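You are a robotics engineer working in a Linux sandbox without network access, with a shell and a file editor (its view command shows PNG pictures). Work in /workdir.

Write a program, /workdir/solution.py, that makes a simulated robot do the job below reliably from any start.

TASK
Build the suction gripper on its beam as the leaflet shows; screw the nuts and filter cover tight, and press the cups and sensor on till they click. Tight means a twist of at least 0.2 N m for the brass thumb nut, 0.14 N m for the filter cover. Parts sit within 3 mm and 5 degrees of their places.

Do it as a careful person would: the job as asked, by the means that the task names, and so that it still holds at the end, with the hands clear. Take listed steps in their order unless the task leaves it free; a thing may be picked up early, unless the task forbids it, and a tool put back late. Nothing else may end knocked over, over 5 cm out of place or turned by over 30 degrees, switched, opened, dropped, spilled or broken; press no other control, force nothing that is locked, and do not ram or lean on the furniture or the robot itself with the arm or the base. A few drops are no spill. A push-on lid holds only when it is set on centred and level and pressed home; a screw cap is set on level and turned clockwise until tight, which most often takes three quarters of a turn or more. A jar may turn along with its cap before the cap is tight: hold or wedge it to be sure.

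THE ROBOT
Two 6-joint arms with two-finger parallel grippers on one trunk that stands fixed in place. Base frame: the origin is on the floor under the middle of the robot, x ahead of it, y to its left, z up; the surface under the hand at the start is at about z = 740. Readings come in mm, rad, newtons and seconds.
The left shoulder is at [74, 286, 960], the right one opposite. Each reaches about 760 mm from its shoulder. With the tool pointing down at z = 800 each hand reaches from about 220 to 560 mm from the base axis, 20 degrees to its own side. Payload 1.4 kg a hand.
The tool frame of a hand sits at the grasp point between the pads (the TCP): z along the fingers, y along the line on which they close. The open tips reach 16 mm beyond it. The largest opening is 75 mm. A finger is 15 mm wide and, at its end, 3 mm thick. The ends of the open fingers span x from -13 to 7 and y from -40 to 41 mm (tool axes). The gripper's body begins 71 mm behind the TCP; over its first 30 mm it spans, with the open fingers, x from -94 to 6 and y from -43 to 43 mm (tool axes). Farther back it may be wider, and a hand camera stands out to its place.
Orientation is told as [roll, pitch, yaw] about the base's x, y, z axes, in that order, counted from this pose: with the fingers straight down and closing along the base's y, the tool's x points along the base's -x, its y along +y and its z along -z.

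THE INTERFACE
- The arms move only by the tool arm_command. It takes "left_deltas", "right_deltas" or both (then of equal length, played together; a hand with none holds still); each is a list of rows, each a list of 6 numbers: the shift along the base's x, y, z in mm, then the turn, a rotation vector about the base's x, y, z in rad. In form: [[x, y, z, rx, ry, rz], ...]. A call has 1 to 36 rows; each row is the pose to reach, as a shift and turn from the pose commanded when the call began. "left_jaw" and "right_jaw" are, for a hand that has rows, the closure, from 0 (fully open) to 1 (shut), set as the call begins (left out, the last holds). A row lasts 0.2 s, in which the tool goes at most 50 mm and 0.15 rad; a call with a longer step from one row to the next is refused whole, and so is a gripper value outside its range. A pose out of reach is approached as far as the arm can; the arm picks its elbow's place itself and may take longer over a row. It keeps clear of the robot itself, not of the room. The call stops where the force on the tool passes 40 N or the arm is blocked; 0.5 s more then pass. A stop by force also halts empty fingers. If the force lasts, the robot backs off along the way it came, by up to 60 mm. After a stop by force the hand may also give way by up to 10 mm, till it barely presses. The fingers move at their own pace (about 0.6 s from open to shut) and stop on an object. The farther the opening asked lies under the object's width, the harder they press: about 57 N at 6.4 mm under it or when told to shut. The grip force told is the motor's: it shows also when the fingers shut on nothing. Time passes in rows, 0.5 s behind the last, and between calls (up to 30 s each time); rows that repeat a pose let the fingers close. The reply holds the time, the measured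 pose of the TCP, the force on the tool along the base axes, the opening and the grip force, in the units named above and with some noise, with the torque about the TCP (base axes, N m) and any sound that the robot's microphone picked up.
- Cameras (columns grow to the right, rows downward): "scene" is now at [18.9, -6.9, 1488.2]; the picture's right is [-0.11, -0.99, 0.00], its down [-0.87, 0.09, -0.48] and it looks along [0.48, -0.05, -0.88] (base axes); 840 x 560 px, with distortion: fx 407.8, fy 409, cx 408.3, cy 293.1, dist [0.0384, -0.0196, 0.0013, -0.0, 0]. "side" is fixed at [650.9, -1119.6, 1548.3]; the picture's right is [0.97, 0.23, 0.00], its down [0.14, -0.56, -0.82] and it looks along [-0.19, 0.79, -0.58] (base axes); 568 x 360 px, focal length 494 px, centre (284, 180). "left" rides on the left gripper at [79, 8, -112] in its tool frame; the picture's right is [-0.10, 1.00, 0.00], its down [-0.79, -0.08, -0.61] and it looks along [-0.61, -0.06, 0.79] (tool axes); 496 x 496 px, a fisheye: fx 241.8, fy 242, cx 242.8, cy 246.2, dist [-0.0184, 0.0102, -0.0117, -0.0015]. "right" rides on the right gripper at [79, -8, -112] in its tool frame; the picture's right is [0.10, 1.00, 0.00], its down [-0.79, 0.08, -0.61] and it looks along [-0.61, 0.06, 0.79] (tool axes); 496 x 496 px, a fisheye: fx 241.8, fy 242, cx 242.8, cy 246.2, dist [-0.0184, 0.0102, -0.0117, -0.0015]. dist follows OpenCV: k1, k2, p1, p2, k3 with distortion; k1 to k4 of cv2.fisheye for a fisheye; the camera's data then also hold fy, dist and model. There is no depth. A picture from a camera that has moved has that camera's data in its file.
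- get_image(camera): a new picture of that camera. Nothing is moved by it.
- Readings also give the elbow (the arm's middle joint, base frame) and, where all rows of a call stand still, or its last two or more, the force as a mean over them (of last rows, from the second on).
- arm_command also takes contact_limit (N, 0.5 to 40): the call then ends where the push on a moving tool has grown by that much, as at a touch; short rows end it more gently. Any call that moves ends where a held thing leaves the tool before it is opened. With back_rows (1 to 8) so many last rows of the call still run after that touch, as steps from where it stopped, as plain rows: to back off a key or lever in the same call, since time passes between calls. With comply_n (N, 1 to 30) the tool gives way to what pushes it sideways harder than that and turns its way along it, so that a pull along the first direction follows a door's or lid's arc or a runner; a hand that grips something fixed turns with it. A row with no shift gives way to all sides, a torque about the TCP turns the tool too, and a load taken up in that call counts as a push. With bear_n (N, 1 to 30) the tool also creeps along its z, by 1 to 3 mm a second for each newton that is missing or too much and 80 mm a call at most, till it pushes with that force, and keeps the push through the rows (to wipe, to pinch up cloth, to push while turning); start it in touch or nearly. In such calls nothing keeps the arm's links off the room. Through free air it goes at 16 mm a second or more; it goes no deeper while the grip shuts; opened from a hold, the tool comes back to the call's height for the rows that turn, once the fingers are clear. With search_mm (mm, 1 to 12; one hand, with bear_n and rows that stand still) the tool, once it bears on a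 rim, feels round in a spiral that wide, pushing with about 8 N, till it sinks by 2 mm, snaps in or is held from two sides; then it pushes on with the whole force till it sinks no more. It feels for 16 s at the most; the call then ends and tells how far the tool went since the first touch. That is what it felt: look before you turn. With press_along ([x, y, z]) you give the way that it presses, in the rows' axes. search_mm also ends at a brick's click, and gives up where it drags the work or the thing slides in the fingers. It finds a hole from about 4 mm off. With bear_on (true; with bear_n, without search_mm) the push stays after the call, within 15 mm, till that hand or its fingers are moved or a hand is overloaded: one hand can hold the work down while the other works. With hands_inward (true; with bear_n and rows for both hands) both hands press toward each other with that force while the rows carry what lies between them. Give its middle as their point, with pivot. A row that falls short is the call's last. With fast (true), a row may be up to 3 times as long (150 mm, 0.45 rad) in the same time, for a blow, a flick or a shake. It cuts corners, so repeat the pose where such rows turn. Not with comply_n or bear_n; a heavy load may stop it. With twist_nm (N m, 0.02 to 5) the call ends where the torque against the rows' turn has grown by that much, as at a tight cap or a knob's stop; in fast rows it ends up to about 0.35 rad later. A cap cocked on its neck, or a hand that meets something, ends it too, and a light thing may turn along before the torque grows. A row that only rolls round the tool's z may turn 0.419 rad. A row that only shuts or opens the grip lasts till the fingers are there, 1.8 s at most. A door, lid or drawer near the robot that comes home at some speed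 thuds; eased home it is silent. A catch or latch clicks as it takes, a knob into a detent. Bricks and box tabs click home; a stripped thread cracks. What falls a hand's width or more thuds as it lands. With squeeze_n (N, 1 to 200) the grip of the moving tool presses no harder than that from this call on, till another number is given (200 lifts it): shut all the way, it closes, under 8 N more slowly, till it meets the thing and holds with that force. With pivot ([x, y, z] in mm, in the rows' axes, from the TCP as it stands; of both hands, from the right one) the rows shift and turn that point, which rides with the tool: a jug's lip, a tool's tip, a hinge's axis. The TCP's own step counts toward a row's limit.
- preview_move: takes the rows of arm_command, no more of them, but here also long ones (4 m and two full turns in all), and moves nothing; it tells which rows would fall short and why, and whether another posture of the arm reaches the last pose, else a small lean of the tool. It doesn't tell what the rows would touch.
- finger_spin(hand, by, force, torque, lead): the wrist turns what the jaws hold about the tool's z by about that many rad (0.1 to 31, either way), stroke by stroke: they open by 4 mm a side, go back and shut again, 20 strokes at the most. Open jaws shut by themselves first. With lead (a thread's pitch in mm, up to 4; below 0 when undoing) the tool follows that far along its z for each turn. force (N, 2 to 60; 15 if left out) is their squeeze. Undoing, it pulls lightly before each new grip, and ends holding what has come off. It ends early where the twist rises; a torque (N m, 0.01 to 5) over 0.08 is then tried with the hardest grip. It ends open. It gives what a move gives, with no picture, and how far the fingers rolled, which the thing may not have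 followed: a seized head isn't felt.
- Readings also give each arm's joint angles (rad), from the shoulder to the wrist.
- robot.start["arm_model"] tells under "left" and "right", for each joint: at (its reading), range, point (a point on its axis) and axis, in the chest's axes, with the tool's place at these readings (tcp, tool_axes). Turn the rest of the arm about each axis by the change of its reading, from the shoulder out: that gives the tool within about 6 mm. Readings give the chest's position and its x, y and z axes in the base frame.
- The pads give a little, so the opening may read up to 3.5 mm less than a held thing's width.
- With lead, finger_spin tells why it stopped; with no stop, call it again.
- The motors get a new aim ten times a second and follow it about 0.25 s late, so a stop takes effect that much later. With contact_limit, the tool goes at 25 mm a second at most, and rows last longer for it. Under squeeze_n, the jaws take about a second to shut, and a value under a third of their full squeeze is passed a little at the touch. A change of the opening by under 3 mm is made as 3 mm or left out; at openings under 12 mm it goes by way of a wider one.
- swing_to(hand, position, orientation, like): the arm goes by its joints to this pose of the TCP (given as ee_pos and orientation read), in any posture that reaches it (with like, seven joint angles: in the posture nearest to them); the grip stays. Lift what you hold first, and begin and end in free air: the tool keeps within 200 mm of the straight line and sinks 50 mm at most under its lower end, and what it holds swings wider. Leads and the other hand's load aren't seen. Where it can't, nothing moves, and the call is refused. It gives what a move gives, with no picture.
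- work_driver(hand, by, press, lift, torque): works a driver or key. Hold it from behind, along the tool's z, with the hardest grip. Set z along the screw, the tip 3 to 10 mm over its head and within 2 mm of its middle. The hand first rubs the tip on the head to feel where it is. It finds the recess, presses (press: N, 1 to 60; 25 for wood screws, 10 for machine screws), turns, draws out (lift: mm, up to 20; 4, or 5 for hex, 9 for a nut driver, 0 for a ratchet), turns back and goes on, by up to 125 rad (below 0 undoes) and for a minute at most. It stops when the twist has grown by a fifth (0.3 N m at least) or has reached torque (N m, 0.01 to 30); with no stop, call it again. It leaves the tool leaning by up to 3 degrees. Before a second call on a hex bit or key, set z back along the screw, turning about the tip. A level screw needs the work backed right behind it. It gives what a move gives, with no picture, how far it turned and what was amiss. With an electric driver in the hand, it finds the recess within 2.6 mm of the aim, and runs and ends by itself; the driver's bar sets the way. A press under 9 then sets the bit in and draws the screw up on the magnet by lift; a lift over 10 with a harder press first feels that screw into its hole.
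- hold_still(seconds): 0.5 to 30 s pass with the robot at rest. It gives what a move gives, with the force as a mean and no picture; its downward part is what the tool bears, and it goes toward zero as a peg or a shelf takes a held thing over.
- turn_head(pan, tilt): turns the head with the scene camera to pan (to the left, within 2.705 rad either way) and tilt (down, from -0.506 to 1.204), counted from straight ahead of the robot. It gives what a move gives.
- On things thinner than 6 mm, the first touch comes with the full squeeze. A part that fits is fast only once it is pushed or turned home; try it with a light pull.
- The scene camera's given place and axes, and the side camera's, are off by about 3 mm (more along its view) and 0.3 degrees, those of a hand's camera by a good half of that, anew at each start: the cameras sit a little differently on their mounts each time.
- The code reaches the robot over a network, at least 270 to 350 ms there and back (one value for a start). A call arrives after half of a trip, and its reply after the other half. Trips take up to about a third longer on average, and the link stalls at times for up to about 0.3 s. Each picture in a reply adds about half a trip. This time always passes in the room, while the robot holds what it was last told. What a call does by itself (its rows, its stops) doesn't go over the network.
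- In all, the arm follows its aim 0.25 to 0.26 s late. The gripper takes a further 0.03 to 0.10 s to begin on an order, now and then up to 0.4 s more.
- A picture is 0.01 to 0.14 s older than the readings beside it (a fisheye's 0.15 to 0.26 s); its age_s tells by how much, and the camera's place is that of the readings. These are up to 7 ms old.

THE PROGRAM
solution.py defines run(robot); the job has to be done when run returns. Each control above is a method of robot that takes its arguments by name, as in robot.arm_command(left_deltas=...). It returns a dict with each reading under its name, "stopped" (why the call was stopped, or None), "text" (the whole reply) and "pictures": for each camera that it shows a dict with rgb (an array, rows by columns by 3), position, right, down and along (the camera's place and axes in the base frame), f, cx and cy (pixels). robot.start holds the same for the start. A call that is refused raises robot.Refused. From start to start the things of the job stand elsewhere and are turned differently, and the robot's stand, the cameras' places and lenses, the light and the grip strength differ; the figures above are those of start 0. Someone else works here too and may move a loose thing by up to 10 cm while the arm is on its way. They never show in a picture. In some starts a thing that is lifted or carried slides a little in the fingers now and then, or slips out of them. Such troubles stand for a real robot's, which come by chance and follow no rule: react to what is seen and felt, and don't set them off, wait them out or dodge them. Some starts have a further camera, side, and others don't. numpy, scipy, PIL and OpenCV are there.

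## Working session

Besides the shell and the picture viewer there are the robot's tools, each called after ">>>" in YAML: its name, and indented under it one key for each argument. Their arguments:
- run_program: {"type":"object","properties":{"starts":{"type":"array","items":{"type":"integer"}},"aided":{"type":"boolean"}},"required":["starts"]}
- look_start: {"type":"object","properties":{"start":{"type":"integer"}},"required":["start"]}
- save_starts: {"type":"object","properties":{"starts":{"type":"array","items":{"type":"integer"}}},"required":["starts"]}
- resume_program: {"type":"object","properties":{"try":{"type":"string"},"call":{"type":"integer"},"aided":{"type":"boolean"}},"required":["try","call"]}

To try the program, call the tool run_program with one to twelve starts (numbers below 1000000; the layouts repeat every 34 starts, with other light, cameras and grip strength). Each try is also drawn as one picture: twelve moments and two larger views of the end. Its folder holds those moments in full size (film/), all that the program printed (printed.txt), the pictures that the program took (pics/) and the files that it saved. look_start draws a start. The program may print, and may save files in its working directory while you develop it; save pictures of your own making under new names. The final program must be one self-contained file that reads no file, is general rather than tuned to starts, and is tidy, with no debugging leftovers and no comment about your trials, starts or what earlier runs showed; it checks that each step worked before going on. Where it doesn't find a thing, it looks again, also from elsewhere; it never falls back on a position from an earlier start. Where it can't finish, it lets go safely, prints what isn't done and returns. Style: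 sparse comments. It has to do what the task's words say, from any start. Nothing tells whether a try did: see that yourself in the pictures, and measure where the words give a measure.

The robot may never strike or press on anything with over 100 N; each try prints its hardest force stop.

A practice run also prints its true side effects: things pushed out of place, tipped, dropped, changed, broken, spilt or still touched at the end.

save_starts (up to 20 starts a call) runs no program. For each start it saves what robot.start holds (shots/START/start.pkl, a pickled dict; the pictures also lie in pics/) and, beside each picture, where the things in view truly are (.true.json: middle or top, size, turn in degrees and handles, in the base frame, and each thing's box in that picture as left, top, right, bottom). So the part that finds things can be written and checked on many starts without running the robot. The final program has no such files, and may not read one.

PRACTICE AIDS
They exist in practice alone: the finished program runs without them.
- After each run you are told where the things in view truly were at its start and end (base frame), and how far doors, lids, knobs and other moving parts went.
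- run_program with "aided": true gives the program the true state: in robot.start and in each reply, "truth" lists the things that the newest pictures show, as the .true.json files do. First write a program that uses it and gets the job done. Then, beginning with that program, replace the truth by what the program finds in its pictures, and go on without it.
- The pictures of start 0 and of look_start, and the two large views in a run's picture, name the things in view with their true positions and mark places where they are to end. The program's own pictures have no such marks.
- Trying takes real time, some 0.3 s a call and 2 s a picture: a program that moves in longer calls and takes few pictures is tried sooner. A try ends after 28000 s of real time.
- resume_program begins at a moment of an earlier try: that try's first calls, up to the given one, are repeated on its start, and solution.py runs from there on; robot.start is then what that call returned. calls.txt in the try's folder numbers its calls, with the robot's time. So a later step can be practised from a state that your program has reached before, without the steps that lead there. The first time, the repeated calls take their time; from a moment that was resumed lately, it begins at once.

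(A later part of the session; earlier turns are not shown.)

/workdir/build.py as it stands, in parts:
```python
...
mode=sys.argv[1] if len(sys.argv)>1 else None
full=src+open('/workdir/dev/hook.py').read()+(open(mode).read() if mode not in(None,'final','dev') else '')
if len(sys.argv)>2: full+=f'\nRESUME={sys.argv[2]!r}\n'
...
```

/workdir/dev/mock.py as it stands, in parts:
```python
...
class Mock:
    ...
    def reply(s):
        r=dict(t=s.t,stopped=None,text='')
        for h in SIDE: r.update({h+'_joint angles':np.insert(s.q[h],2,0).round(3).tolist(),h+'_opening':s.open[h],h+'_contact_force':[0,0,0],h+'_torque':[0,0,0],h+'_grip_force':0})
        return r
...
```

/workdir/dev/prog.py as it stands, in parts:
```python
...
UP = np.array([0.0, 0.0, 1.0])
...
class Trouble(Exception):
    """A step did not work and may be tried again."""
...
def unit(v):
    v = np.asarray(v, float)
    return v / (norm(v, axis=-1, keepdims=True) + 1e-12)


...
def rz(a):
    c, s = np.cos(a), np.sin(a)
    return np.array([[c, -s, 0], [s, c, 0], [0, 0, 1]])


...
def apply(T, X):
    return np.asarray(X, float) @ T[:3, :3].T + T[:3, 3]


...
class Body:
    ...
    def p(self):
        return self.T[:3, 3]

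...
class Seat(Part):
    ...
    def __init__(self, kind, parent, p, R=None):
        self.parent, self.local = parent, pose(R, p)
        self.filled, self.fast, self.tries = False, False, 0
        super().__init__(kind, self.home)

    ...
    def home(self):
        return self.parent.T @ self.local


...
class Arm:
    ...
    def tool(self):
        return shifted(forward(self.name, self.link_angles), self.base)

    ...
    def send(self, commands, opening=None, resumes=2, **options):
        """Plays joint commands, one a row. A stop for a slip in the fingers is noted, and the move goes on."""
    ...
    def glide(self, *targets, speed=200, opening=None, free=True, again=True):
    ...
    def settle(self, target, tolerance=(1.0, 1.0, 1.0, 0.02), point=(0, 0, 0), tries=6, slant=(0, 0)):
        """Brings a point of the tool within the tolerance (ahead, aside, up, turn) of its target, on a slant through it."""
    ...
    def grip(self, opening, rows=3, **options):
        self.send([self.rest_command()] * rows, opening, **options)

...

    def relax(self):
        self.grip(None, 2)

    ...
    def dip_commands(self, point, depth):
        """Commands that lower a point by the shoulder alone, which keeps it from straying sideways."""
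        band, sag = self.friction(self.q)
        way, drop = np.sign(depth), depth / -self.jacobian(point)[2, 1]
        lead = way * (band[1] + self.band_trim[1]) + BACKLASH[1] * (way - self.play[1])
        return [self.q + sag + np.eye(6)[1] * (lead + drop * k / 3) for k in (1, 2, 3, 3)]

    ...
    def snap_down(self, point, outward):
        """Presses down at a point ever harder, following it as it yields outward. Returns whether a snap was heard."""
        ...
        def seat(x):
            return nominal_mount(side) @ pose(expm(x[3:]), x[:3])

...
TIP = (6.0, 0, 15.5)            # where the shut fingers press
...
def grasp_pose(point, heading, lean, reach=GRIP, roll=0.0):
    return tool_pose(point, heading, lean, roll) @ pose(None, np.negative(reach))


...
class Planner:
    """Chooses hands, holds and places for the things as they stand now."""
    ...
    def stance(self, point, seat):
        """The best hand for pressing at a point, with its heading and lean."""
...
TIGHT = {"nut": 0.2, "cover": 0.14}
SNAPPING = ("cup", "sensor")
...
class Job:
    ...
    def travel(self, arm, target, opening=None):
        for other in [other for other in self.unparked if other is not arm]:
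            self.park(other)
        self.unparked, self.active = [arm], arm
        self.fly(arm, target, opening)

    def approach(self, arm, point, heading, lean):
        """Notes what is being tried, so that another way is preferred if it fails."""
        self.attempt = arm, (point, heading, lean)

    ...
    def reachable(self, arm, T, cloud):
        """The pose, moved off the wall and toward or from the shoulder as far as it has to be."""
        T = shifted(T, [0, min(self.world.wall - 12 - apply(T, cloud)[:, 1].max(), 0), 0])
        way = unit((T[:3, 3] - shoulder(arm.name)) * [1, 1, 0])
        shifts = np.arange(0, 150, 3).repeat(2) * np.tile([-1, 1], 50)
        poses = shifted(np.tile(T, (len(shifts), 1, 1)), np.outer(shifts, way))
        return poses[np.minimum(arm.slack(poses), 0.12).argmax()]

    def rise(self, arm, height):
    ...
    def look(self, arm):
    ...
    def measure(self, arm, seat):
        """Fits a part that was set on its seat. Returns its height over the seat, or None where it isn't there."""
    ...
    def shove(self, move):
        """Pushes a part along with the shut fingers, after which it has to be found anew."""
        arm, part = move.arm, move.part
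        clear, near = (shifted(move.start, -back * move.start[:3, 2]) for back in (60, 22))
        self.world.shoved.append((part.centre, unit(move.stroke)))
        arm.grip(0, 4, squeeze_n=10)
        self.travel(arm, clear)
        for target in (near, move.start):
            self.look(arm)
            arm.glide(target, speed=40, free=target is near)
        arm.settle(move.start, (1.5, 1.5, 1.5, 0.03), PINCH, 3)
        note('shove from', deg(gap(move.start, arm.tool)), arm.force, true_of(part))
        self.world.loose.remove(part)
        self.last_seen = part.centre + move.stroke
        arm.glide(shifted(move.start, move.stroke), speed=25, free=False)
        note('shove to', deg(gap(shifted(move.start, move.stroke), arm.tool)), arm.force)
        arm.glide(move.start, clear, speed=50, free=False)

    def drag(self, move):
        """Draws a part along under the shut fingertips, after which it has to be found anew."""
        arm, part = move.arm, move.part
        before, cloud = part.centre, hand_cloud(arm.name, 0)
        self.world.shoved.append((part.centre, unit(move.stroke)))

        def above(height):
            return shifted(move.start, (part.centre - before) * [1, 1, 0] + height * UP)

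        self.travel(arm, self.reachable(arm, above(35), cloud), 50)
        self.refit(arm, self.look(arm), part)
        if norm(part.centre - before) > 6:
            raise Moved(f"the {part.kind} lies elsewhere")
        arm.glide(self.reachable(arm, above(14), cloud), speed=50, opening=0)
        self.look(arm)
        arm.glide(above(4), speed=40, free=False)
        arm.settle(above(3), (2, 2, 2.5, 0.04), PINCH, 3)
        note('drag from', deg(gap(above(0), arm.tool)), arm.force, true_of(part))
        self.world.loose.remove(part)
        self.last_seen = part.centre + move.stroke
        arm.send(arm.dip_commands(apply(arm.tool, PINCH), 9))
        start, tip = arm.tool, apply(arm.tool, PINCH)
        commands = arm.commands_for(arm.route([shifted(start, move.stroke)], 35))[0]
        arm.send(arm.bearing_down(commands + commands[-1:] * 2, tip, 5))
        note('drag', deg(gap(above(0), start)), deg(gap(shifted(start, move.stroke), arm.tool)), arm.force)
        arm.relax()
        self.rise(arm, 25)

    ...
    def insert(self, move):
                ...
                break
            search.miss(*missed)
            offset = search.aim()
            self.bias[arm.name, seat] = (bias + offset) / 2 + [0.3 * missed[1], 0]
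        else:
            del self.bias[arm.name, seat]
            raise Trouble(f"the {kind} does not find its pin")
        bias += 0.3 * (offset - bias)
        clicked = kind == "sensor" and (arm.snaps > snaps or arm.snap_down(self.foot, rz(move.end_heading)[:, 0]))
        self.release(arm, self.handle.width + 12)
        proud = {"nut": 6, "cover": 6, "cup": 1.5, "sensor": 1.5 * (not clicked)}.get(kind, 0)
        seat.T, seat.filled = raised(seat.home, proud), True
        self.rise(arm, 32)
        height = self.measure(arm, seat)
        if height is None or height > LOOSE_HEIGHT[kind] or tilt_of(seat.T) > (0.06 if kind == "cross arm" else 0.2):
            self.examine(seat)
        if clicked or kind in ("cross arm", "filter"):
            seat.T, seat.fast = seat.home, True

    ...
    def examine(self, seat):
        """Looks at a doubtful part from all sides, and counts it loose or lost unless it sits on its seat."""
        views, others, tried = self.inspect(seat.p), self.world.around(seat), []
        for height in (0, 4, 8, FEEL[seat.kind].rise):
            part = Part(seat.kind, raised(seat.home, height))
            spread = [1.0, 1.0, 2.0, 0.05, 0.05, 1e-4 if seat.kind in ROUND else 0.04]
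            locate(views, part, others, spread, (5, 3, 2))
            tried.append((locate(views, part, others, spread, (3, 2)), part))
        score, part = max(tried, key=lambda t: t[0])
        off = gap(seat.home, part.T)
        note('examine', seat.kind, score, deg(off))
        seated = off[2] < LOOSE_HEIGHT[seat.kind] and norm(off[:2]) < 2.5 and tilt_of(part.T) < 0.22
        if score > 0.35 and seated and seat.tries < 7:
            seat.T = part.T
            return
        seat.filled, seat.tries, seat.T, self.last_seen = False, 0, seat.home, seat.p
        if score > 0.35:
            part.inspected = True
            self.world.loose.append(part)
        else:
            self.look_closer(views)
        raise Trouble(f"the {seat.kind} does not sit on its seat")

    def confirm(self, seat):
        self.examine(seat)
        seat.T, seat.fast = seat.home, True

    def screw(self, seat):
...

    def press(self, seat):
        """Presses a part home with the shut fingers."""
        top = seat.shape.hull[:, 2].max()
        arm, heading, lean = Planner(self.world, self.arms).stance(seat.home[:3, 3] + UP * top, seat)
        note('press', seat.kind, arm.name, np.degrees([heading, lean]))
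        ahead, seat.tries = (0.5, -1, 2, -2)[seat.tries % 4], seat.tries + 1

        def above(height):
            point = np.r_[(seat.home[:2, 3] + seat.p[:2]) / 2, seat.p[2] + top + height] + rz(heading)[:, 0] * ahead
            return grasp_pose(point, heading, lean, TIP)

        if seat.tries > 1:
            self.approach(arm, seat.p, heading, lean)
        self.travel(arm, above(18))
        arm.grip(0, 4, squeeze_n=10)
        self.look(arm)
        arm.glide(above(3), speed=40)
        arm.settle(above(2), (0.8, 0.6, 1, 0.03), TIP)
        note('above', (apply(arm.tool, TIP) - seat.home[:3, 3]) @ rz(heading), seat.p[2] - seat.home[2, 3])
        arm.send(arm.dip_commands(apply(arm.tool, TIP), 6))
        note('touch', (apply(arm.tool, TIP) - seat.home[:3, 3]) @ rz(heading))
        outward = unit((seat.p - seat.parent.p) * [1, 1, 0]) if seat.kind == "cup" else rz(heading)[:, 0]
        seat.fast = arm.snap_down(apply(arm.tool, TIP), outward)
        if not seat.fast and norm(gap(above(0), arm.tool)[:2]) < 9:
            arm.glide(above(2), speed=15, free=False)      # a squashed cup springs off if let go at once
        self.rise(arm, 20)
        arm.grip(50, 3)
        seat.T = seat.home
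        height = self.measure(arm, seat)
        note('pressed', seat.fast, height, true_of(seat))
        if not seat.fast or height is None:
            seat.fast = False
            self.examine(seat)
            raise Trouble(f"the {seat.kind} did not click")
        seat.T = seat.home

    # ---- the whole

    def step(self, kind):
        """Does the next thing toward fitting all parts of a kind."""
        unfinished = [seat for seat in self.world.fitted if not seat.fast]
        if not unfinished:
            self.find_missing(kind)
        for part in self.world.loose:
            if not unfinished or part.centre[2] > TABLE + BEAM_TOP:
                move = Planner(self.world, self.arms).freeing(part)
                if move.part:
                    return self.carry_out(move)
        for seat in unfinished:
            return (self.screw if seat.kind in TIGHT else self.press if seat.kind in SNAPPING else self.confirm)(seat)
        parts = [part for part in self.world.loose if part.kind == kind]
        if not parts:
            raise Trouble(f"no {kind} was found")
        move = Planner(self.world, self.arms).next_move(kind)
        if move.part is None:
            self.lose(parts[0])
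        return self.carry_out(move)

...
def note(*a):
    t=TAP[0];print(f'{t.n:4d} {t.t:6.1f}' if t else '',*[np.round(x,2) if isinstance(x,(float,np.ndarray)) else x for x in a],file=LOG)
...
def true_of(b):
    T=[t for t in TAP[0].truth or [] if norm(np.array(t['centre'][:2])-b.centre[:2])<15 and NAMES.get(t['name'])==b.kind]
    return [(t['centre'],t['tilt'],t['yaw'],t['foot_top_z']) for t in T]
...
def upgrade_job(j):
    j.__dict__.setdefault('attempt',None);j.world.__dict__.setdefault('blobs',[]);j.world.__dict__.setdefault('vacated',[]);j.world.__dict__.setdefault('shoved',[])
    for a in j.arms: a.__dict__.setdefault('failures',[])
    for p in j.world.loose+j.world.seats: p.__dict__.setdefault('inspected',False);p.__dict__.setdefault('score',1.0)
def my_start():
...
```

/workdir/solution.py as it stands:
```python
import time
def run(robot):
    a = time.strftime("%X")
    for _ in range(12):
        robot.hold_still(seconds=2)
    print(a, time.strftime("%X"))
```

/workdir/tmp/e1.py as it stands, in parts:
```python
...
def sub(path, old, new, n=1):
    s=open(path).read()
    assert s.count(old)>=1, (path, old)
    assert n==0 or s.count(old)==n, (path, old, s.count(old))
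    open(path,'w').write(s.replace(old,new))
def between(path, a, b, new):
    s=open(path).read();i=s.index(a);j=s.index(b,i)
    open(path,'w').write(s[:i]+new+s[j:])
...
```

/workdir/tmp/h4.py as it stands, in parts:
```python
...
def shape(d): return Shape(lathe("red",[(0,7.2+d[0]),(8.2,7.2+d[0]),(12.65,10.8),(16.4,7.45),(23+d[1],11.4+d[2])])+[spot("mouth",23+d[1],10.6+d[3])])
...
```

```bash
cd /workdir/tmp; cat > f3.py <<'E'
from e1 import *
sub(A,'''    def relax(self):''','''    def shut(self):
        """Shuts the fingers lightly, which takes its time."""
        for _ in range(6):
            self.grip(0, 6, squeeze_n=10)
            if self.opening < 1 or self.reply[self.name + "_grip_force"] > 4:
                return

    def relax(self):''')
between(J,'''    def press(self, seat):''','''    # ---- the whole''','''    def press(self, seat):
        """Presses a part home with the shut fingers; a cup that leans away from them is held by its rim the next time."""
        top = seat.shape.hull[:, 2].max()
        arm, heading, lean = Planner(self.world, self.arms).stance(seat.home[:3, 3] + UP * top, seat)
        by_rim = seat.kind == "cup" and seat.tries % 2 == 1
        note('press', seat.kind, arm.name, np.degrees([heading, lean]), by_rim)
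        ahead, seat.tries = (0.5, 0, -1, 0, 2)[seat.tries % 5], seat.tries + 1

        def above(height):
            point = np.r_[(seat.home[:2, 3] + seat.p[:2]) / 2, seat.p[2] + top + height] + rz(heading)[:, 0] * ahead
            return grasp_pose(point, heading, lean, TIP)

        if seat.tries > 1:
            self.approach(arm, seat.p, heading, lean)
        self.travel(arm, above(18), 36 if by_rim else 14)
        if by_rim:
            arm.grip(36, 4, squeeze_n=200)
        else:
            arm.shut()
        self.look(arm)
        arm.glide(above(3), speed=40)
        arm.settle(above(2), (0.8, 0.6, 1, 0.03), TIP)
        note('above', (apply(arm.tool, TIP) - seat.home[:3, 3]) @ rz(heading), seat.p[2] - seat.home[2, 3])
        arm.send(arm.dip_commands(apply(arm.tool, TIP), 4 if by_rim else 6))
        if by_rim:
            arm.relax()
            arm.shut()
        note('touch', (apply(arm.tool, TIP) - seat.home[:3, 3]) @ rz(heading), arm.opening)
        if by_rim and arm.opening < 12:
            arm.grip(36, 4, squeeze_n=200)
            raise Trouble("the fingers did not take the cup's rim")
        outward = unit((seat.p - seat.parent.p) * [1, 1, 0]) if seat.kind == "cup" else rz(heading)[:, 0]
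        try:
            seat.clicked = arm.snap_down(apply(arm.tool, TIP), outward * (not by_rim))
        finally:
            if by_rim:
                arm.grip(40, 4, squeeze_n=200)
        self.rise(arm, 20 + max(above(0)[2, 3] - arm.tool[2, 3] - 6, 0))
        arm.grip(50, 3)
        seat.T = seat.home
        height = self.measure(arm, seat)
        note('pressed', seat.clicked, height, true_of(seat))
        if not seat.clicked or height is None:
            self.examine(seat)
        if not seat.clicked:
            raise Trouble(f"the {seat.kind} did not click")
        seat.T, seat.fast = seat.home, True

''')
sub(J,'''            return (self.screw if seat.kind in TIGHT else self.press if seat.kind in SNAPPING else self.confirm)(seat)
''','''            if seat.kind in SNAPPING and not seat.clicked:
                return self.press(seat)
            return self.screw(seat) if seat.kind in TIGHT else self.confirm(seat)
''')
sub(J,'''        seat.filled, seat.tries, seat.T, self.last_seen = False, 0, seat.home, seat.p
''','''        seat.filled, seat.clicked, seat.tries, seat.T, self.last_seen = False, False, 0, seat.home, seat.p
''')
sub(M,'self.filled, self.fast, self.tries = False, False, 0','self.filled, self.clicked, self.fast, self.tries = False, False, False, 0')
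sub(J,'''        clicked = kind == "sensor" and (arm.snaps''','''        seat.clicked = kind == "sensor" and (arm.snaps''')
sub(J,'1.5 * (not clicked)','1.5 * (not seat.clicked)')
sub(J,'if clicked or kind in','if seat.clicked or kind in')
sub(J,'''        arm.grip(0, 4, squeeze_n=10)
        self.travel(arm, clear)
''','''        self.travel(arm, clear, 14)
        arm.shut()
''')
sub(J,'''        arm.glide(self.reachable(arm, above(14), cloud), speed=50, opening=0)
''','''        arm.glide(self.reachable(arm, above(16), cloud), speed=50, opening=14)
        arm.shut()
''')
sub('/workdir/dev/hook.py',"p.__dict__.setdefault('inspected',False);","p.__dict__.setdefault('inspected',False);p.__dict__.setdefault('clicked',False);")
E
python3 f3.py; cd ..; python3 build.py; python3 dev/lint.py dev/prog.py; cat dev/x/press.py; cat dev/x/full.py; cat dev/x/mini2.py
```

```text
unused globals ['guarded', 'my_start', 'overlay']
unused methods []
stored, never read []
unknown attrs ['MARGINS', 'OFFSETS', 'STEP', '__dict__']
long lines 15 lines 3018

def guarded(robot):
    import traceback
    try:
        robot=tap(robot);job=Job(robot);job.begin();w=job.world
        k=my_start()
        cases={5:[(0,92,-22,30),(0,92,-30,12),(1,-92,37,30),(1,-92,30,12)],33:[(0,92,-80,30),(0,92,-30,20),(1,-92,30,50),(1,-92,-30,30)]}[k]
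        for n,y,h,l in cases:
            arm=job.arms[n];p=apply(w.beam.T,[0,y,BEAM_TOP])
            at=lambda dz:grasp_pose(p+UP*dz,rad(h),rad(l),TIP)
            job.travel(arm,at(20));arm.grip(0,4,squeeze_n=10);job.look(arm);arm.glide(at(3),speed=40);arm.settle(at(2),(0.8,0.6,1,0.03),TIP)
            arm.send(arm.dip_commands(apply(arm.tool,TIP),4))
            rest,point=arm.rest_command(),apply(arm.tool,TIP);note('CASE',arm.name,h,l,arm.force)
            for force in (8,14,17,21,25,29,35):
                q=arm.bearing_down([rest],point,force,0.15)[0]
                d=gap(arm.tool,forward(arm.name,q))
                try: r=arm.send([q]*5,resumes=0)
                except Trouble as e: r=arm.reply;note('T',e)
                note(' F',force,'cmd',deg(d),'dq',q-arm.q,'moved',(apply(arm.tool,TIP)-point)@rz(rad(h)),'force',arm.force@rz(rad(h)),'load',arm.load)
                if r['stopped']: break
            for f in (20,10,0):
                try: arm.send(arm.bearing_down([rest]*2,point,f))
                except Trouble: pass
            arm.relax();job.rise(arm,30)
    except Exception as e:
        traceback.print_exc(file=LOG);print('EXC',repr(e)[:200])

T0=time.time();_ck=checkpoint
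def checkpoint(job,shaken):
    _ck(job,shaken)
    if time.time()-T0>85*60: note('END by time');raise Trouble('time')

T0=time.time();_ck=checkpoint;_begin=Job.begin
def checkpoint(job,shaken):
    _ck(job,shaken)
    if time.time()-T0>34*60: note('END by time');raise Trouble('time')
def begin(self):
    _begin(self);w=self.world;k=(1,2,0,3)[my_start()%4];bar=w.seats[k]
    w.seats=[bar,w.seats[4+k]]+[s for s in w.seats if s.parent is bar]+w.seats[-3:]
Job.begin=begin
Planner.rescue=lambda self,move:None
```

```bash
cd /workdir; sed -i 's/85\*60/88*60/' dev/x/full.py; python3 build.py dev/x/full.py; cp -r src src_bak_0845
```

```text
(no output)
```

>>> run_program:
  starts: [102,104,105,107,108,117,119,121,124,126,132,134]

```text
start 102: the program ran to its end; ended at 3045 s after 1323 calls; force stops 1, the hardest at 40 N; side effects: none; picture: runs/054_start102/film.png
truly, at the start (base frame, mm): blue cross arm middle [405.0, -115.0, 763.0], turned 9.0 degrees; blue cross arm middle [310.0, 76.0, 763.0], turned -177.0 degrees; blue cross arm middle [464.0, 390.0, 763.0], turned -78.0 degrees; blue cross arm middle [340.0, 307.0, 763.0], turned 0.0 degrees; white filter element middle [619.0, -170.0, 751.0], turned -147.0 degrees; brass thumb nut middle [623.0, 378.0, 747.0], turned 13.0 degrees; red suction cup middle [541.0, -432.0, 751.0], turned -36.0 degrees; red suction cup middle [660.0, -262.0, 751.0], turned 101.0 degrees; brass thumb nut middle [556.0, 32.0, 747.0], turned 22.0 degrees; red suction cup middle [293.0, -297.0, 751.0], turned 53.0 degrees; red suction cup middle [359.0, 77.0, 751.0], turned 28.0 degrees; brass thumb nut middle [296.0, 233.0, 747.0], turned 169.0 degrees; red suction cup middle [572.0, -247.0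, 751.0], turned 80.0 degrees; red suction cup middle [246.0, -141.0, 751.0], turned -121.0 degrees; brass thumb nut middle [644.0, 333.0, 747.0], turned 169.0 degrees; red suction cup middle [402.0, 167.0, 751.0], turned 134.0 degrees
truly, at the end (base frame, mm): blue cross arm middle [493.0, 24.0, 798.0], turned 90.0 degrees; blue cross arm middle [493.0, -162.0, 798.0], turned 90.0 degrees; blue cross arm middle [493.0, -69.0, 798.0], turned -90.0 degrees; blue cross arm middle [493.0, 116.0, 798.0], turned -90.0 degrees; white filter element middle [492.0, -221.0, 806.0], turned -134.0 degrees; brass thumb nut middle [493.0, 23.0, 803.0], turned -65.0 degrees; red suction cup middle [549.0, -161.0, 825.0], turned -8.0 degrees; red suction cup middle [437.0, 116.0, 825.0], turned 154.0 degrees; brass thumb nut middle [492.0, -161.0, 803.0], turned -78.0 degrees; red suction cup middle [437.0, -68.0, 825.0], turned 44.0 degrees; red suction cup middle [549.0, 116.0, 825.0], turned 50.0 degrees; brass thumb nut middle [494.0, 116.0, 803.0], turned 124.0 degrees; red suction cup middle [437.0, 24.0, 825.0], turned 107.0 degrees; red suction cup middle [437.0, -162.0, 825.0], turned -172.0 degrees; brass thumb nut middle [493.0, -69.0, 803.0], turned 130.0 degrees; red suction cup middle [549.0, 23.0, 825.0], turned 127.0 degrees
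The suction gripper is built.

start 104: the program ran to its end; ended at 3881 s after 1506 calls; force stops 1, the hardest at 40 N; side effects: none; picture: runs/054_start104/film.png
truly, at the start (base frame, mm): blue cross arm middle [388.0, 58.0, 763.0], turned 9.0 degrees; blue cross arm middle [440.0, 52.0, 763.0], turned -177.0 degrees; blue cross arm middle [405.0, 218.0, 763.0], turned 171.0 degrees; blue cross arm middle [478.0, 336.0, 763.0], turned -161.0 degrees; white filter element middle [341.0, -217.0, 751.0], turned 122.0 degrees; brass thumb nut middle [636.0, 374.0, 752.0], turned -69.0 degrees; red suction cup middle [512.0, 151.0, 751.0], turned 69.0 degrees; red suction cup middle [463.0, -329.0, 751.0], turned 143.0 degrees; brass thumb nut middle [524.0, 52.0, 747.0], turned 145.0 degrees; red suction cup middle [518.0, -202.0, 751.0], turned 110.0 degrees; red suction cup middle [455.0, -409.0, 751.0], turned 24.0 degrees; brass thumb nut middle [516.0, 105.0, 747.0], turned 84.0 degrees; red suction cup middle [660.0, -107.0, 751.0], turned -70.0 degrees; red suction cup middle [679.0, -232.0, 751.0], turned 165.0 degrees; brass thumb nut middle [758.0, 222.0, 747.0], turned 9.0 degrees; red suction cup middle [656.0, -32.0, 751.0], turned 87.0 degrees
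truly, at the end (base frame, mm): blue cross arm middle [593.0, 23.0, 798.0], turned 92.0 degrees; blue cross arm middle [593.0, -162.0, 798.0], turned 90.0 degrees; blue cross arm middle [593.0, -70.0, 798.0], turned 90.0 degrees; blue cross arm middle [593.0, 115.0, 798.0], turned 92.0 degrees; white filter element middle [341.0, -217.0, 751.0], turned 122.0 degrees; brass thumb nut middle [593.0, 23.0, 803.0], turned -164.0 degrees; red suction cup middle [512.0, 151.0, 751.0], turned 69.0 degrees; red suction cup middle [463.0, -329.0, 751.0], turned 143.0 degrees; brass thumb nut middle [593.0, 116.0, 803.0], turned 177.0 degrees; red suction cup middle [518.0, -202.0, 751.0], turned 110.0 degrees; red suction cup middle [455.0, -409.0, 751.0], turned 24.0 degrees; brass thumb nut middle [593.0, -162.0, 803.0], turned 12.0 degrees; red suction cup middle [385.0, 44.0, 750.0], turned -47.0 degrees; red suction cup middle [679.0, -232.0, 751.0], turned 165.0 degrees; brass thumb nut middle [771.0, 246.0, 752.0], turned 36.0 degrees; red suction cup middle [458.0, 195.0, 751.0], turned 106.0 degrees
Stopped: the nut takes too many tries
Not done: nut, cup, cup, cup, cup, cup, cup, cup, cup, filter, cover, sensor

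start 105: the program ran to its end; ended at 2968 s after 1373 calls; force stops 0; side effects: none; picture: runs/054_start105/film.png
truly, at the start (base frame, mm): blue cross arm middle [319.0, 26.0, 763.0], turned -93.0 degrees; blue cross arm middle [246.0, 227.0, 763.0], turned 0.0 degrees; blue cross arm middle [341.0, 411.0, 763.0], turned 54.0 degrees; blue cross arm middle [372.0, 165.0, 763.0], turned 173.0 degrees; white filter element middle [628.0, -279.0, 751.0], turned 45.0 degrees; brass thumb nut middle [595.0, 183.0, 747.0], turned -11.0 degrees; red suction cup middle [276.0, 110.0, 751.0], turned -133.0 degrees; red suction cup middle [403.0, -259.0, 751.0], turned 106.0 degrees; brass thumb nut middle [608.0, 278.0, 747.0], turned -85.0 degrees; red suction cup middle [302.0, -285.0, 751.0], turned -91.0 degrees; red suction cup middle [431.0, 21.0, 751.0], turned 18.0 degrees; brass thumb nut middle [296.0, 236.0, 747.0], turned 52.0 degrees; red suction cup middle [323.0, 89.0, 751.0], turned -110.0 degrees; red suction cup middle [259.0, -236.0, 751.0], turned 86.0 degrees; brass thumb nut middle [389.0, 321.0, 747.0], turned 94.0 degrees; red suction cup middle [419.0, -143.0, 751.0], turned -137.0 degrees
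truly, at the end (base frame, mm): blue cross arm middle [492.0, -111.0, 798.0], turned -90.0 degrees; blue cross arm middle [493.0, 73.0, 798.0], turned 91.0 degrees; blue cross arm middle [494.0, 166.0, 798.0], turned 91.0 degrees; blue cross arm middle [493.0, -19.0, 798.0], turned 90.0 degrees; white filter element middle [492.0, -170.0, 806.0], turned 51.0 degrees; brass thumb nut middle [492.0, -111.0, 803.0], turned 3.0 degrees; red suction cup middle [438.0, 165.0, 825.0], turned -104.0 degrees; red suction cup middle [437.0, 73.0, 825.0], turned 152.0 degrees; brass thumb nut middle [493.0, -19.0, 803.0], turned -150.0 degrees; red suction cup middle [437.0, -19.0, 825.0], turned -72.0 degrees; red suction cup middle [550.0, 166.0, 825.0], turned 94.0 degrees; brass thumb nut middle [494.0, 166.0, 803.0], turned 43.0 degrees; red suction cup middle [549.0, 74.0, 825.0], turned -96.0 degrees; red suction cup middle [436.0, -111.0, 825.0], turned 59.0 degrees; brass thumb nut middle [493.0, 74.0, 803.0], turned 41.0 degrees; red suction cup middle [549.0, -19.0, 825.0], turned -151.0 degrees
The suction gripper is built.

start 107: the program ran to its end; ended at 3270 s after 1397 calls; force stops 0; side effects: none; picture: runs/054_start107/film.png
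truly, at the start (base frame, mm): blue cross arm middle [414.0, 165.0, 763.0], turned 175.0 degrees; blue cross arm middle [315.0, 80.0, 763.0], turned 171.0 degrees; blue cross arm middle [272.0, 241.0, 763.0], turned -25.0 degrees; blue cross arm middle [331.0, 411.0, 763.0], turned 127.0 degrees; white filter element middle [574.0, -32.0, 751.0], turned 8.0 degrees; brass thumb nut middle [582.0, 92.0, 747.0], turned 153.0 degrees; red suction cup middle [340.0, 253.0, 751.0], turned 54.0 degrees; red suction cup middle [344.0, 185.0, 751.0], turned 167.0 degrees; brass thumb nut middle [369.0, 322.0, 747.0], turned -162.0 degrees; red suction cup middle [403.0, -150.0, 751.0], turned 152.0 degrees; red suction cup middle [529.0, -364.0, 751.0], turned 101.0 degrees; brass thumb nut middle [619.0, 263.0, 747.0], turned 99.0 degrees; red suction cup middle [333.0, -341.0, 751.0], turned 122.0 degrees; red suction cup middle [591.0, 12.0, 751.0], turned -13.0 degrees; brass thumb nut middle [616.0, 352.0, 747.0], turned -140.0 degrees; red suction cup middle [417.0, 30.0, 751.0], turned 50.0 degrees
truly, at the end (base frame, mm): blue cross arm middle [493.0, -19.0, 798.0], turned 91.0 degrees; blue cross arm middle [493.0, -111.0, 798.0], turned 90.0 degrees; blue cross arm middle [493.0, 74.0, 798.0], turned -88.0 degrees; blue cross arm middle [493.0, 166.0, 798.0], turned 92.0 degrees; white filter element middle [493.0, -170.0, 806.0], turned -9.0 degrees; brass thumb nut middle [493.0, -111.0, 803.0], turned 78.0 degrees; red suction cup middle [437.0, 73.0, 825.0], turned 32.0 degrees; red suction cup middle [437.0, 164.0, 825.0], turned 159.0 degrees; brass thumb nut middle [493.0, 74.0, 803.0], turned 127.0 degrees; red suction cup middle [549.0, -17.0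, 825.0], turned 162.0 degrees; red suction cup middle [549.0, -111.0, 825.0], turned 130.0 degrees; brass thumb nut middle [493.0, -18.0, 803.0], turned 55.0 degrees; red suction cup middle [437.0, -111.0, 825.0], turned 152.0 degrees; red suction cup middle [549.0, 76.0, 825.0], turned 11.0 degrees; brass thumb nut middle [493.0, 166.0, 803.0], turned 163.0 degrees; red suction cup middle [549.0, 168.0, 825.0], turned 57.0 degrees
The suction gripper is built.

start 108: the program ran to its end; ended at 3018 s after 1328 calls; force stops 1, the hardest at 40 N; side effects: none; picture: runs/054_start108/film.png
truly, at the start (base frame, mm): blue cross arm middle [299.0, 110.0, 763.0], turned -7.0 degrees; blue cross arm middle [347.0, 86.0, 763.0], turned 1.0 degrees; blue cross arm middle [309.0, 385.0, 763.0], turned -40.0 degrees; blue cross arm middle [421.0, 213.0, 763.0], turned -19.0 degrees; white filter element middle [564.0, -25.0, 751.0], turned 146.0 degrees; brass thumb nut middle [448.0, 362.0, 755.0], turned 7.0 degrees; red suction cup middle [408.0, -290.0, 751.0], turned 42.0 degrees; red suction cup middle [571.0, 59.0, 751.0], turned -101.0 degrees; red suction cup middle [358.0, -141.0, 759.0], turned -147.0 degrees; red suction cup middle [549.0, -380.0, 751.0], turned -105.0 degrees; brass thumb nut middle [562.0, 152.0, 747.0], turned 161.0 degrees; red suction cup middle [350.0, -265.0, 751.0], turned 171.0 degrees; red suction cup middle [460.0, -353.0, 751.0], turned -61.0 degrees; brass thumb nut middle [414.0, 92.0, 747.0], turned 44.0 degrees; red suction cup middle [448.0, 14.0, 751.0], turned -16.0 degrees; red suction cup middle [583.0, -67.0, 751.0], turned 28.0 degrees
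truly, at the end (base frame, mm): blue cross arm middle [493.0, -111.0, 798.0], turned -90.0 degrees; blue cross arm middle [493.0, -19.0, 798.0], turned -90.0 degrees; blue cross arm middle [493.0, 166.0, 798.0], turned -88.0 degrees; blue cross arm middle [493.0, 74.0, 798.0], turned -89.0 degrees; white filter element middle [493.0, -171.0, 806.0], turned 127.0 degrees; brass thumb nut middle [493.0, 166.0, 803.0], turned -91.0 degrees; red suction cup middle [437.0, -20.0, 825.0], turned 75.0 degrees; red suction cup middle [549.0, 168.0, 825.0], turned -85.0 degrees; brass thumb nut middle [493.0, -112.0, 803.0], turned -104.0 degrees; red suction cup middle [437.0, 164.0, 825.0], turned -150.0 degrees; red suction cup middle [437.0, -111.0, 825.0], turned -78.0 degrees; brass thumb nut middle [493.0, 73.0, 803.0], turned 125.0 degrees; red suction cup middle [549.0, -111.0, 825.0], turned -174.0 degrees; red suction cup middle [549.0, -19.0, 825.0], turned -24.0 degrees; brass thumb nut middle [493.0, -19.0, 803.0], turned 9.0 degrees; red suction cup middle [549.0, 74.0, 825.0], turned -26.0 degrees
The suction gripper is built.

start 117: the program ran to its end; ended at 3300 s after 1428 calls; force stops 0; side effects: none; picture: runs/054_start117/film.png
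truly, at the start (base frame, mm): blue cross arm middle [331.0, 82.0, 763.0], turned 7.0 degrees; blue cross arm middle [280.0, 32.0, 763.0], turned -4.0 degrees; blue cross arm middle [293.0, 245.0, 763.0], turned 177.0 degrees; blue cross arm middle [385.0, 353.0, 763.0], turned -176.0 degrees; white filter element middle [545.0, -454.0, 751.0], turned -9.0 degrees; brass thumb nut middle [586.0, 366.0, 747.0], turned -88.0 degrees; red suction cup middle [248.0, -249.0, 751.0], turned -124.0 degrees; red suction cup middle [438.0, 97.0, 751.0], turned -60.0 degrees; brass thumb nut middle [391.0, 97.0, 747.0], turned -158.0 degrees; red suction cup middle [418.0, -79.0, 751.0], turned 113.0 degrees; red suction cup middle [411.0, -161.0, 751.0], turned -55.0 degrees; brass thumb nut middle [393.0, 20.0, 747.0], turned 49.0 degrees; red suction cup middle [587.0, -126.0, 751.0], turned 110.0 degrees; red suction cup middle [439.0, -11.0, 751.0], turned 95.0 degrees; brass thumb nut middle [274.0, 373.0, 747.0], turned 78.0 degrees; red suction cup middle [332.0, -384.0, 751.0], turned 92.0 degrees
truly, at the end (base frame, mm): blue cross arm middle [492.0, -161.0, 798.0], turned -90.0 degrees; blue cross arm middle [493.0, -69.0, 798.0], turned -90.0 degrees; blue cross arm middle [493.0, 24.0, 798.0], turned -88.0 degrees; blue cross arm middle [493.0, 117.0, 798.0], turned 91.0 degrees; white filter element middle [492.0, -221.0, 806.0], turned 11.0 degrees; brass thumb nut middle [494.0, 116.0, 803.0], turned -153.0 degrees; red suction cup middle [436.0, -161.0, 825.0], turned -166.0 degrees; red suction cup middle [437.0, 116.0, 825.0], turned -34.0 degrees; brass thumb nut middle [492.0, -161.0, 803.0], turned 154.0 degrees; red suction cup middle [437.0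, 23.0, 825.0], turned 112.0 degrees; red suction cup middle [549.0, -69.0, 825.0], turned -50.0 degrees; brass thumb nut middle [493.0, -69.0, 803.0], turned -16.0 degrees; red suction cup middle [548.0, -161.0, 825.0], turned 83.0 degrees; red suction cup middle [549.0, 117.0, 825.0], turned 110.0 degrees; brass thumb nut middle [493.0, 24.0, 803.0], turned -79.0 degrees; red suction cup middle [437.0, -69.0, 825.0], turned 138.0 degrees
The suction gripper is built.

start 119: the program ran to its end; ended at 3799 s after 1529 calls; force stops 0; side effects: none; picture: runs/054_start119/film.png
truly, at the start (base frame, mm): blue cross arm middle [284.0, 91.0, 763.0], turned -21.0 degrees; blue cross arm middle [355.0, 51.0, 763.0], turned -6.0 degrees; blue cross arm middle [287.0, 257.0, 763.0], turned 18.0 degrees; blue cross arm middle [419.0, 53.0, 763.0], turned -177.0 degrees; white filter element middle [562.0, -172.0, 751.0], turned 108.0 degrees; brass thumb nut middle [680.0, 224.0, 747.0], turned -46.0 degrees; red suction cup middle [256.0, -276.0, 751.0], turned -49.0 degrees; red suction cup middle [346.0, -268.0, 751.0], turned -118.0 degrees; brass thumb nut middle [503.0, 366.0, 747.0], turned 22.0 degrees; red suction cup middle [402.0, -209.0, 751.0], turned -164.0 degrees; red suction cup middle [380.0, -336.0, 751.0], turned 147.0 degrees; brass thumb nut middle [445.0, 374.0, 747.0], turned 32.0 degrees; red suction cup middle [554.0, -55.0, 751.0], turned -20.0 degrees; red suction cup middle [453.0, -408.0, 751.0], turned -17.0 degrees; brass thumb nut middle [611.0, 230.0, 747.0], turned 68.0 degrees; red suction cup middle [340.0, -98.0, 759.0], turned -17.0 degrees
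truly, at the end (base frame, mm): blue cross arm middle [493.0, -161.0, 798.0], turned -90.0 degrees; blue cross arm middle [493.0, -69.0, 798.0], turned -90.0 degrees; blue cross arm middle [493.0, 116.0, 798.0], turned 91.0 degrees; blue cross arm middle [493.0, 24.0, 798.0], turned -89.0 degrees; white filter element middle [516.0, -405.0, 751.0], turned 77.0 degrees; brass thumb nut middle [493.0, -161.0, 803.0], turned -69.0 degrees; red suction cup middle [437.0, -69.0, 825.0], turned -80.0 degrees; red suction cup middle [437.0, -161.0, 825.0], turned -104.0 degrees; brass thumb nut middle [493.0, 116.0, 803.0], turned -40.0 degrees; red suction cup middle [549.0, -161.0, 825.0], turned -165.0 degrees; red suction cup middle [437.0, 23.0, 825.0], turned -170.0 degrees; brass thumb nut middle [493.0, 24.0, 803.0], turned -42.0 degrees; red suction cup middle [549.0, 117.0, 825.0], turned 48.0 degrees; red suction cup middle [549.0, -69.0, 825.0], turned 18.0 degrees; brass thumb nut middle [493.0, -69.0, 803.0], turned 11.0 degrees; red suction cup middle [549.0, 25.0, 825.0], turned 2.0 degrees
Stopped: the cup takes too many tries
Not done: cup, filter, cover, sensor

start 121: the program ran to its end; ended at 3384 s after 1581 calls; force stops 1, the hardest at 40 N; side effects: none; picture: runs/054_start121/film.png
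truly, at the start (base frame, mm): blue cross arm middle [372.0, 95.0, 763.0], turned -11.0 degrees; blue cross arm middle [428.0, -24.0, 763.0], turned 177.0 degrees; blue cross arm middle [285.0, 197.0, 763.0], turned -16.0 degrees; blue cross arm middle [365.0, 298.0, 763.0], turned 4.0 degrees; white filter element middle [686.0, -230.0, 751.0], turned -62.0 degrees; brass thumb nut middle [615.0, 275.0, 747.0], turned 93.0 degrees; red suction cup middle [288.0, -283.0, 751.0], turned 14.0 degrees; red suction cup middle [551.0, -65.0, 751.0], turned 75.0 degrees; brass thumb nut middle [430.0, 82.0, 747.0], turned 55.0 degrees; red suction cup middle [425.0, -379.0, 751.0], turned -74.0 degrees; red suction cup middle [392.0, -226.0, 751.0], turned 180.0 degrees; brass thumb nut middle [552.0, 153.0, 747.0], turned -115.0 degrees; red suction cup middle [252.0, 18.0, 751.0], turned 60.0 degrees; red suction cup middle [570.0, 101.0, 751.0], turned -13.0 degrees; brass thumb nut middle [585.0, 329.0, 747.0], turned 140.0 degrees; red suction cup middle [330.0, -303.0, 751.0], turned -14.0 degrees
truly, at the end (base frame, mm): blue cross arm middle [493.0, -20.0, 798.0], turned -91.0 degrees; blue cross arm middle [494.0, -112.0, 798.0], turned 89.0 degrees; blue cross arm middle [493.0, 165.0, 798.0], turned 90.0 degrees; blue cross arm middle [493.0, 74.0, 798.0], turned 92.0 degrees; white filter element middle [493.0, -171.0, 806.0], turned -46.0 degrees; brass thumb nut middle [493.0, -19.0, 803.0], turned 8.0 degrees; red suction cup middle [437.0, -19.0, 825.0], turned 7.0 degrees; red suction cup middle [549.0, -113.0, 825.0], turned 89.0 degrees; brass thumb nut middle [493.0, -112.0, 803.0], turned -8.0 degrees; red suction cup middle [437.0, 165.0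, 825.0], turned -6.0 degrees; red suction cup middle [549.0, -20.0, 825.0], turned -159.0 degrees; brass thumb nut middle [493.0, 166.0, 803.0], turned -148.0 degrees; red suction cup middle [549.0, 166.0, 825.0], turned 130.0 degrees; red suction cup middle [549.0, 75.0, 825.0], turned -19.0 degrees; brass thumb nut middle [493.0, 73.0, 803.0], turned 86.0 degrees; red suction cup middle [437.0, 72.0, 825.0], turned 10.0 degrees
The suction gripper is built.

start 124: the program ran to its end; ended at 2743 s after 1230 calls; force stops 0; side effects: none; picture: runs/054_start124/film.png
truly, at the start (base frame, mm): blue cross arm middle [353.0, 104.0, 763.0], turned -1.0 degrees; blue cross arm middle [403.0, 21.0, 763.0], turned 176.0 degrees; blue cross arm middle [269.0, 243.0, 763.0], turned -8.0 degrees; blue cross arm middle [340.0, 388.0, 763.0], turned 162.0 degrees; white filter element middle [372.0, -228.0, 751.0], turned -13.0 degrees; brass thumb nut middle [643.0, 255.0, 747.0], turned 9.0 degrees; red suction cup middle [288.0, 58.0, 751.0], turned 73.0 degrees; red suction cup middle [287.0, -34.0, 759.0], turned -104.0 degrees; brass thumb nut middle [646.0, 428.0, 747.0], turned 15.0 degrees; red suction cup middle [266.0, -274.0, 751.0], turned -145.0 degrees; red suction cup middle [403.0, -132.0, 751.0], turned 116.0 degrees; brass thumb nut middle [416.0, 129.0, 747.0], turned -121.0 degrees; red suction cup middle [431.0, 197.0, 751.0], turned -167.0 degrees; red suction cup middle [335.0, -386.0, 751.0], turned -38.0 degrees; brass thumb nut middle [564.0, -88.0, 747.0], turned -121.0 degrees; red suction cup middle [346.0, -34.0, 759.0], turned -142.0 degrees
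truly, at the end (base frame, mm): blue cross arm middle [493.0, -19.0, 798.0], turned -90.0 degrees; blue cross arm middle [493.0, -112.0, 798.0], turned 90.0 degrees; blue cross arm middle [493.0, 73.0, 798.0], turned 92.0 degrees; blue cross arm middle [493.0, 166.0, 798.0], turned 92.0 degrees; white filter element middle [493.0, -171.0, 806.0], turned -14.0 degrees; brass thumb nut middle [493.0, 166.0, 803.0], turned -28.0 degrees; red suction cup middle [549.0, 167.0, 825.0], turned 107.0 degrees; red suction cup middle [437.0, -112.0, 825.0], turned -94.0 degrees; brass thumb nut middle [493.0, 73.0, 803.0], turned -54.0 degrees; red suction cup middle [437.0, -19.0, 825.0], turned -166.0 degrees; red suction cup middle [549.0, -19.0, 825.0], turned 116.0 degrees; brass thumb nut middle [493.0, -19.0, 803.0], turned -168.0 degrees; red suction cup middle [549.0, 75.0, 825.0], turned -133.0 degrees; red suction cup middle [549.0, -112.0, 825.0], turned 2.0 degrees; brass thumb nut middle [493.0, -112.0, 803.0], turned -144.0 degrees; red suction cup middle [437.0, 164.0, 825.0], turned -97.0 degrees
The suction gripper is built.

start 126: the program ran to its end; ended at 3370 s after 1588 calls; force stops 0; side effects: none; picture: runs/054_start126/film.png
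truly, at the start (base frame, mm): blue cross arm middle [430.0, -80.0, 763.0], turned 15.0 degrees; blue cross arm middle [288.0, 170.0, 763.0], turned -156.0 degrees; blue cross arm middle [317.0, 349.0, 763.0], turned -38.0 degrees; blue cross arm middle [576.0, 5.0, 763.0], turned 170.0 degrees; white filter element middle [577.0, -109.0, 751.0], turned 109.0 degrees; brass thumb nut middle [577.0, 295.0, 747.0], turned -107.0 degrees; red suction cup middle [409.0, 171.0, 751.0], turned 118.0 degrees; red suction cup middle [379.0, 106.0, 751.0], turned -46.0 degrees; brass thumb nut middle [432.0, 234.0, 747.0], turned 14.0 degrees; red suction cup middle [285.0, -280.0, 751.0], turned 178.0 degrees; red suction cup middle [391.0, 38.0, 751.0], turned 52.0 degrees; brass thumb nut middle [579.0, 142.0, 747.0], turned -93.0 degrees; red suction cup middle [347.0, -266.0, 751.0], turned -169.0 degrees; red suction cup middle [419.0, -209.0, 751.0], turned -47.0 degrees; brass thumb nut middle [340.0, 445.0, 747.0], turned 6.0 degrees; red suction cup middle [266.0, -227.0, 751.0], turned -61.0 degrees
truly, at the end (base frame, mm): blue cross arm middle [493.0, -18.0, 798.0], turned 90.0 degrees; blue cross arm middle [493.0, 74.0, 798.0], turned -90.0 degrees; blue cross arm middle [493.0, 166.0, 798.0], turned -90.0 degrees; blue cross arm middle [493.0, -111.0, 798.0], turned 90.0 degrees; white filter element middle [492.0, -170.0, 806.0], turned 100.0 degrees; brass thumb nut middle [493.0, 74.0, 803.0], turned -168.0 degrees; red suction cup middle [437.0, 166.0, 825.0], turned 112.0 degrees; red suction cup middle [549.0, 74.0, 825.0], turned -40.0 degrees; brass thumb nut middle [493.0, -19.0, 803.0], turned -46.0 degrees; red suction cup middle [437.0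, -111.0, 825.0], turned 170.0 degrees; red suction cup middle [549.0, 166.0, 825.0], turned 74.0 degrees; brass thumb nut middle [493.0, 166.0, 803.0], turned -114.0 degrees; red suction cup middle [549.0, -18.0, 825.0], turned -150.0 degrees; red suction cup middle [549.0, -111.0, 825.0], turned -44.0 degrees; brass thumb nut middle [493.0, -111.0, 803.0], turned -137.0 degrees; red suction cup middle [437.0, -18.0, 825.0], turned -83.0 degrees
The suction gripper is built.

start 132: the program ran to its end; ended at 3269 s after 1460 calls; force stops 0; side effects: none; picture: runs/054_start132/film.png
truly, at the start (base frame, mm): blue cross arm middle [282.0, 62.0, 763.0], turned -173.0 degrees; blue cross arm middle [402.0, -131.0, 763.0], turned -7.0 degrees; blue cross arm middle [294.0, 243.0, 763.0], turned 9.0 degrees; blue cross arm middle [395.0, 129.0, 763.0], turned -174.0 degrees; white filter element middle [568.0, -206.0, 751.0], turned -81.0 degrees; brass thumb nut middle [596.0, 137.0, 747.0], turned 158.0 degrees; red suction cup middle [299.0, -366.0, 751.0], turned 148.0 degrees; red suction cup middle [561.0, -42.0, 751.0], turned 41.0 degrees; brass thumb nut middle [347.0, 286.0, 747.0], turned -103.0 degrees; red suction cup middle [401.0, -22.0, 751.0], turned -124.0 degrees; red suction cup middle [412.0, -337.0, 751.0], turned -173.0 degrees; brass thumb nut middle [348.0, -16.0, 747.0], turned 20.0 degrees; red suction cup middle [474.0, -393.0, 751.0], turned -75.0 degrees; red suction cup middle [560.0, 23.0, 751.0], turned 89.0 degrees; brass thumb nut middle [378.0, 397.0, 747.0], turned -95.0 degrees; red suction cup middle [267.0, -268.0, 751.0], turned 54.0 degrees
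truly, at the end (base frame, mm): blue cross arm middle [492.0, -161.0, 798.0], turned 90.0 degrees; blue cross arm middle [493.0, 24.0, 798.0], turned 92.0 degrees; blue cross arm middle [493.0, 116.0, 798.0], turned 92.0 degrees; blue cross arm middle [493.0, -69.0, 798.0], turned 92.0 degrees; white filter element middle [492.0, -220.0, 806.0], turned -109.0 degrees; brass thumb nut middle [493.0, 24.0, 803.0], turned 85.0 degrees; red suction cup middle [437.0, -70.0, 825.0], turned -154.0 degrees; red suction cup middle [548.0, -161.0, 825.0], turned 15.0 degrees; brass thumb nut middle [493.0, 116.0, 803.0], turned -165.0 degrees; red suction cup middle [549.0, 118.0, 825.0], turned -95.0 degrees; red suction cup middle [549.0, -67.0, 825.0], turned -144.0 degrees; brass thumb nut middle [493.0, -161.0, 803.0], turned -40.0 degrees; red suction cup middle [437.0, 115.0, 825.0], turned -19.0 degrees; red suction cup middle [549.0, 25.0, 825.0], turned 94.0 degrees; brass thumb nut middle [493.0, -68.0, 803.0], turned 111.0 degrees; red suction cup middle [436.0, -161.0, 825.0], turned 25.0 degrees
The suction gripper is built.

start 134: the program ran to its end; ended at 3734 s after 1724 calls; force stops 0; side effects: none; picture: runs/054_start134/film.png
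truly, at the start (base frame, mm): blue cross arm middle [433.0, 163.0, 763.0], turned -86.0 degrees; blue cross arm middle [678.0, -122.0, 763.0], turned -9.0 degrees; blue cross arm middle [372.0, 319.0, 763.0], turned -25.0 degrees; blue cross arm middle [470.0, 347.0, 763.0], turned 2.0 degrees; white filter element middle [400.0, -289.0, 751.0], turned -22.0 degrees; brass thumb nut middle [709.0, 416.0, 747.0], turned -153.0 degrees; red suction cup middle [519.0, -59.0, 751.0], turned 127.0 degrees; red suction cup middle [509.0, -253.0, 751.0], turned -155.0 degrees; brass thumb nut middle [608.0, 322.0, 755.0], turned -8.0 degrees; red suction cup middle [414.0, -48.0, 759.0], turned -134.0 degrees; red suction cup middle [430.0, -340.0, 751.0], turned 132.0 degrees; brass thumb nut middle [444.0, 68.0, 747.0], turned 139.0 degrees; red suction cup middle [432.0, -211.0, 751.0], turned -81.0 degrees; red suction cup middle [521.0, 109.0, 751.0], turned -123.0 degrees; brass thumb nut middle [659.0, 182.0, 747.0], turned -5.0 degrees; red suction cup middle [684.0, 100.0, 751.0], turned -180.0 degrees
truly, at the end (base frame, mm): blue cross arm middle [593.0, -19.0, 798.0], turned -88.0 degrees; blue cross arm middle [592.0, -112.0, 798.0], turned -89.0 degrees; blue cross arm middle [593.0, 74.0, 798.0], turned -88.0 degrees; blue cross arm middle [593.0, 165.0, 798.0], turned -88.0 degrees; white filter element middle [592.0, -171.0, 806.0], turned -7.0 degrees; brass thumb nut middle [593.0, -19.0, 803.0], turned 146.0 degrees; red suction cup middle [648.0, -111.0, 825.0], turned 115.0 degrees; red suction cup middle [536.0, -113.0, 825.0], turned -163.0 degrees; brass thumb nut middle [593.0, 166.0, 803.0], turned -39.0 degrees; red suction cup middle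 [537.0, 164.0, 825.0], turned -123.0 degrees; red suction cup middle [649.0, -18.0, 825.0], turned 160.0 degrees; brass thumb nut middle [592.0, -112.0, 803.0], turned 77.0 degrees; red suction cup middle [537.0, -21.0, 825.0], turned -130.0 degrees; red suction cup middle [649.0, 167.0, 825.0], turned -124.0 degrees; brass thumb nut middle [593.0, 73.0, 803.0], turned -63.0 degrees; red suction cup middle [537.0, 72.0, 825.0], turned 154.0 degrees
The suction gripper is built.
```

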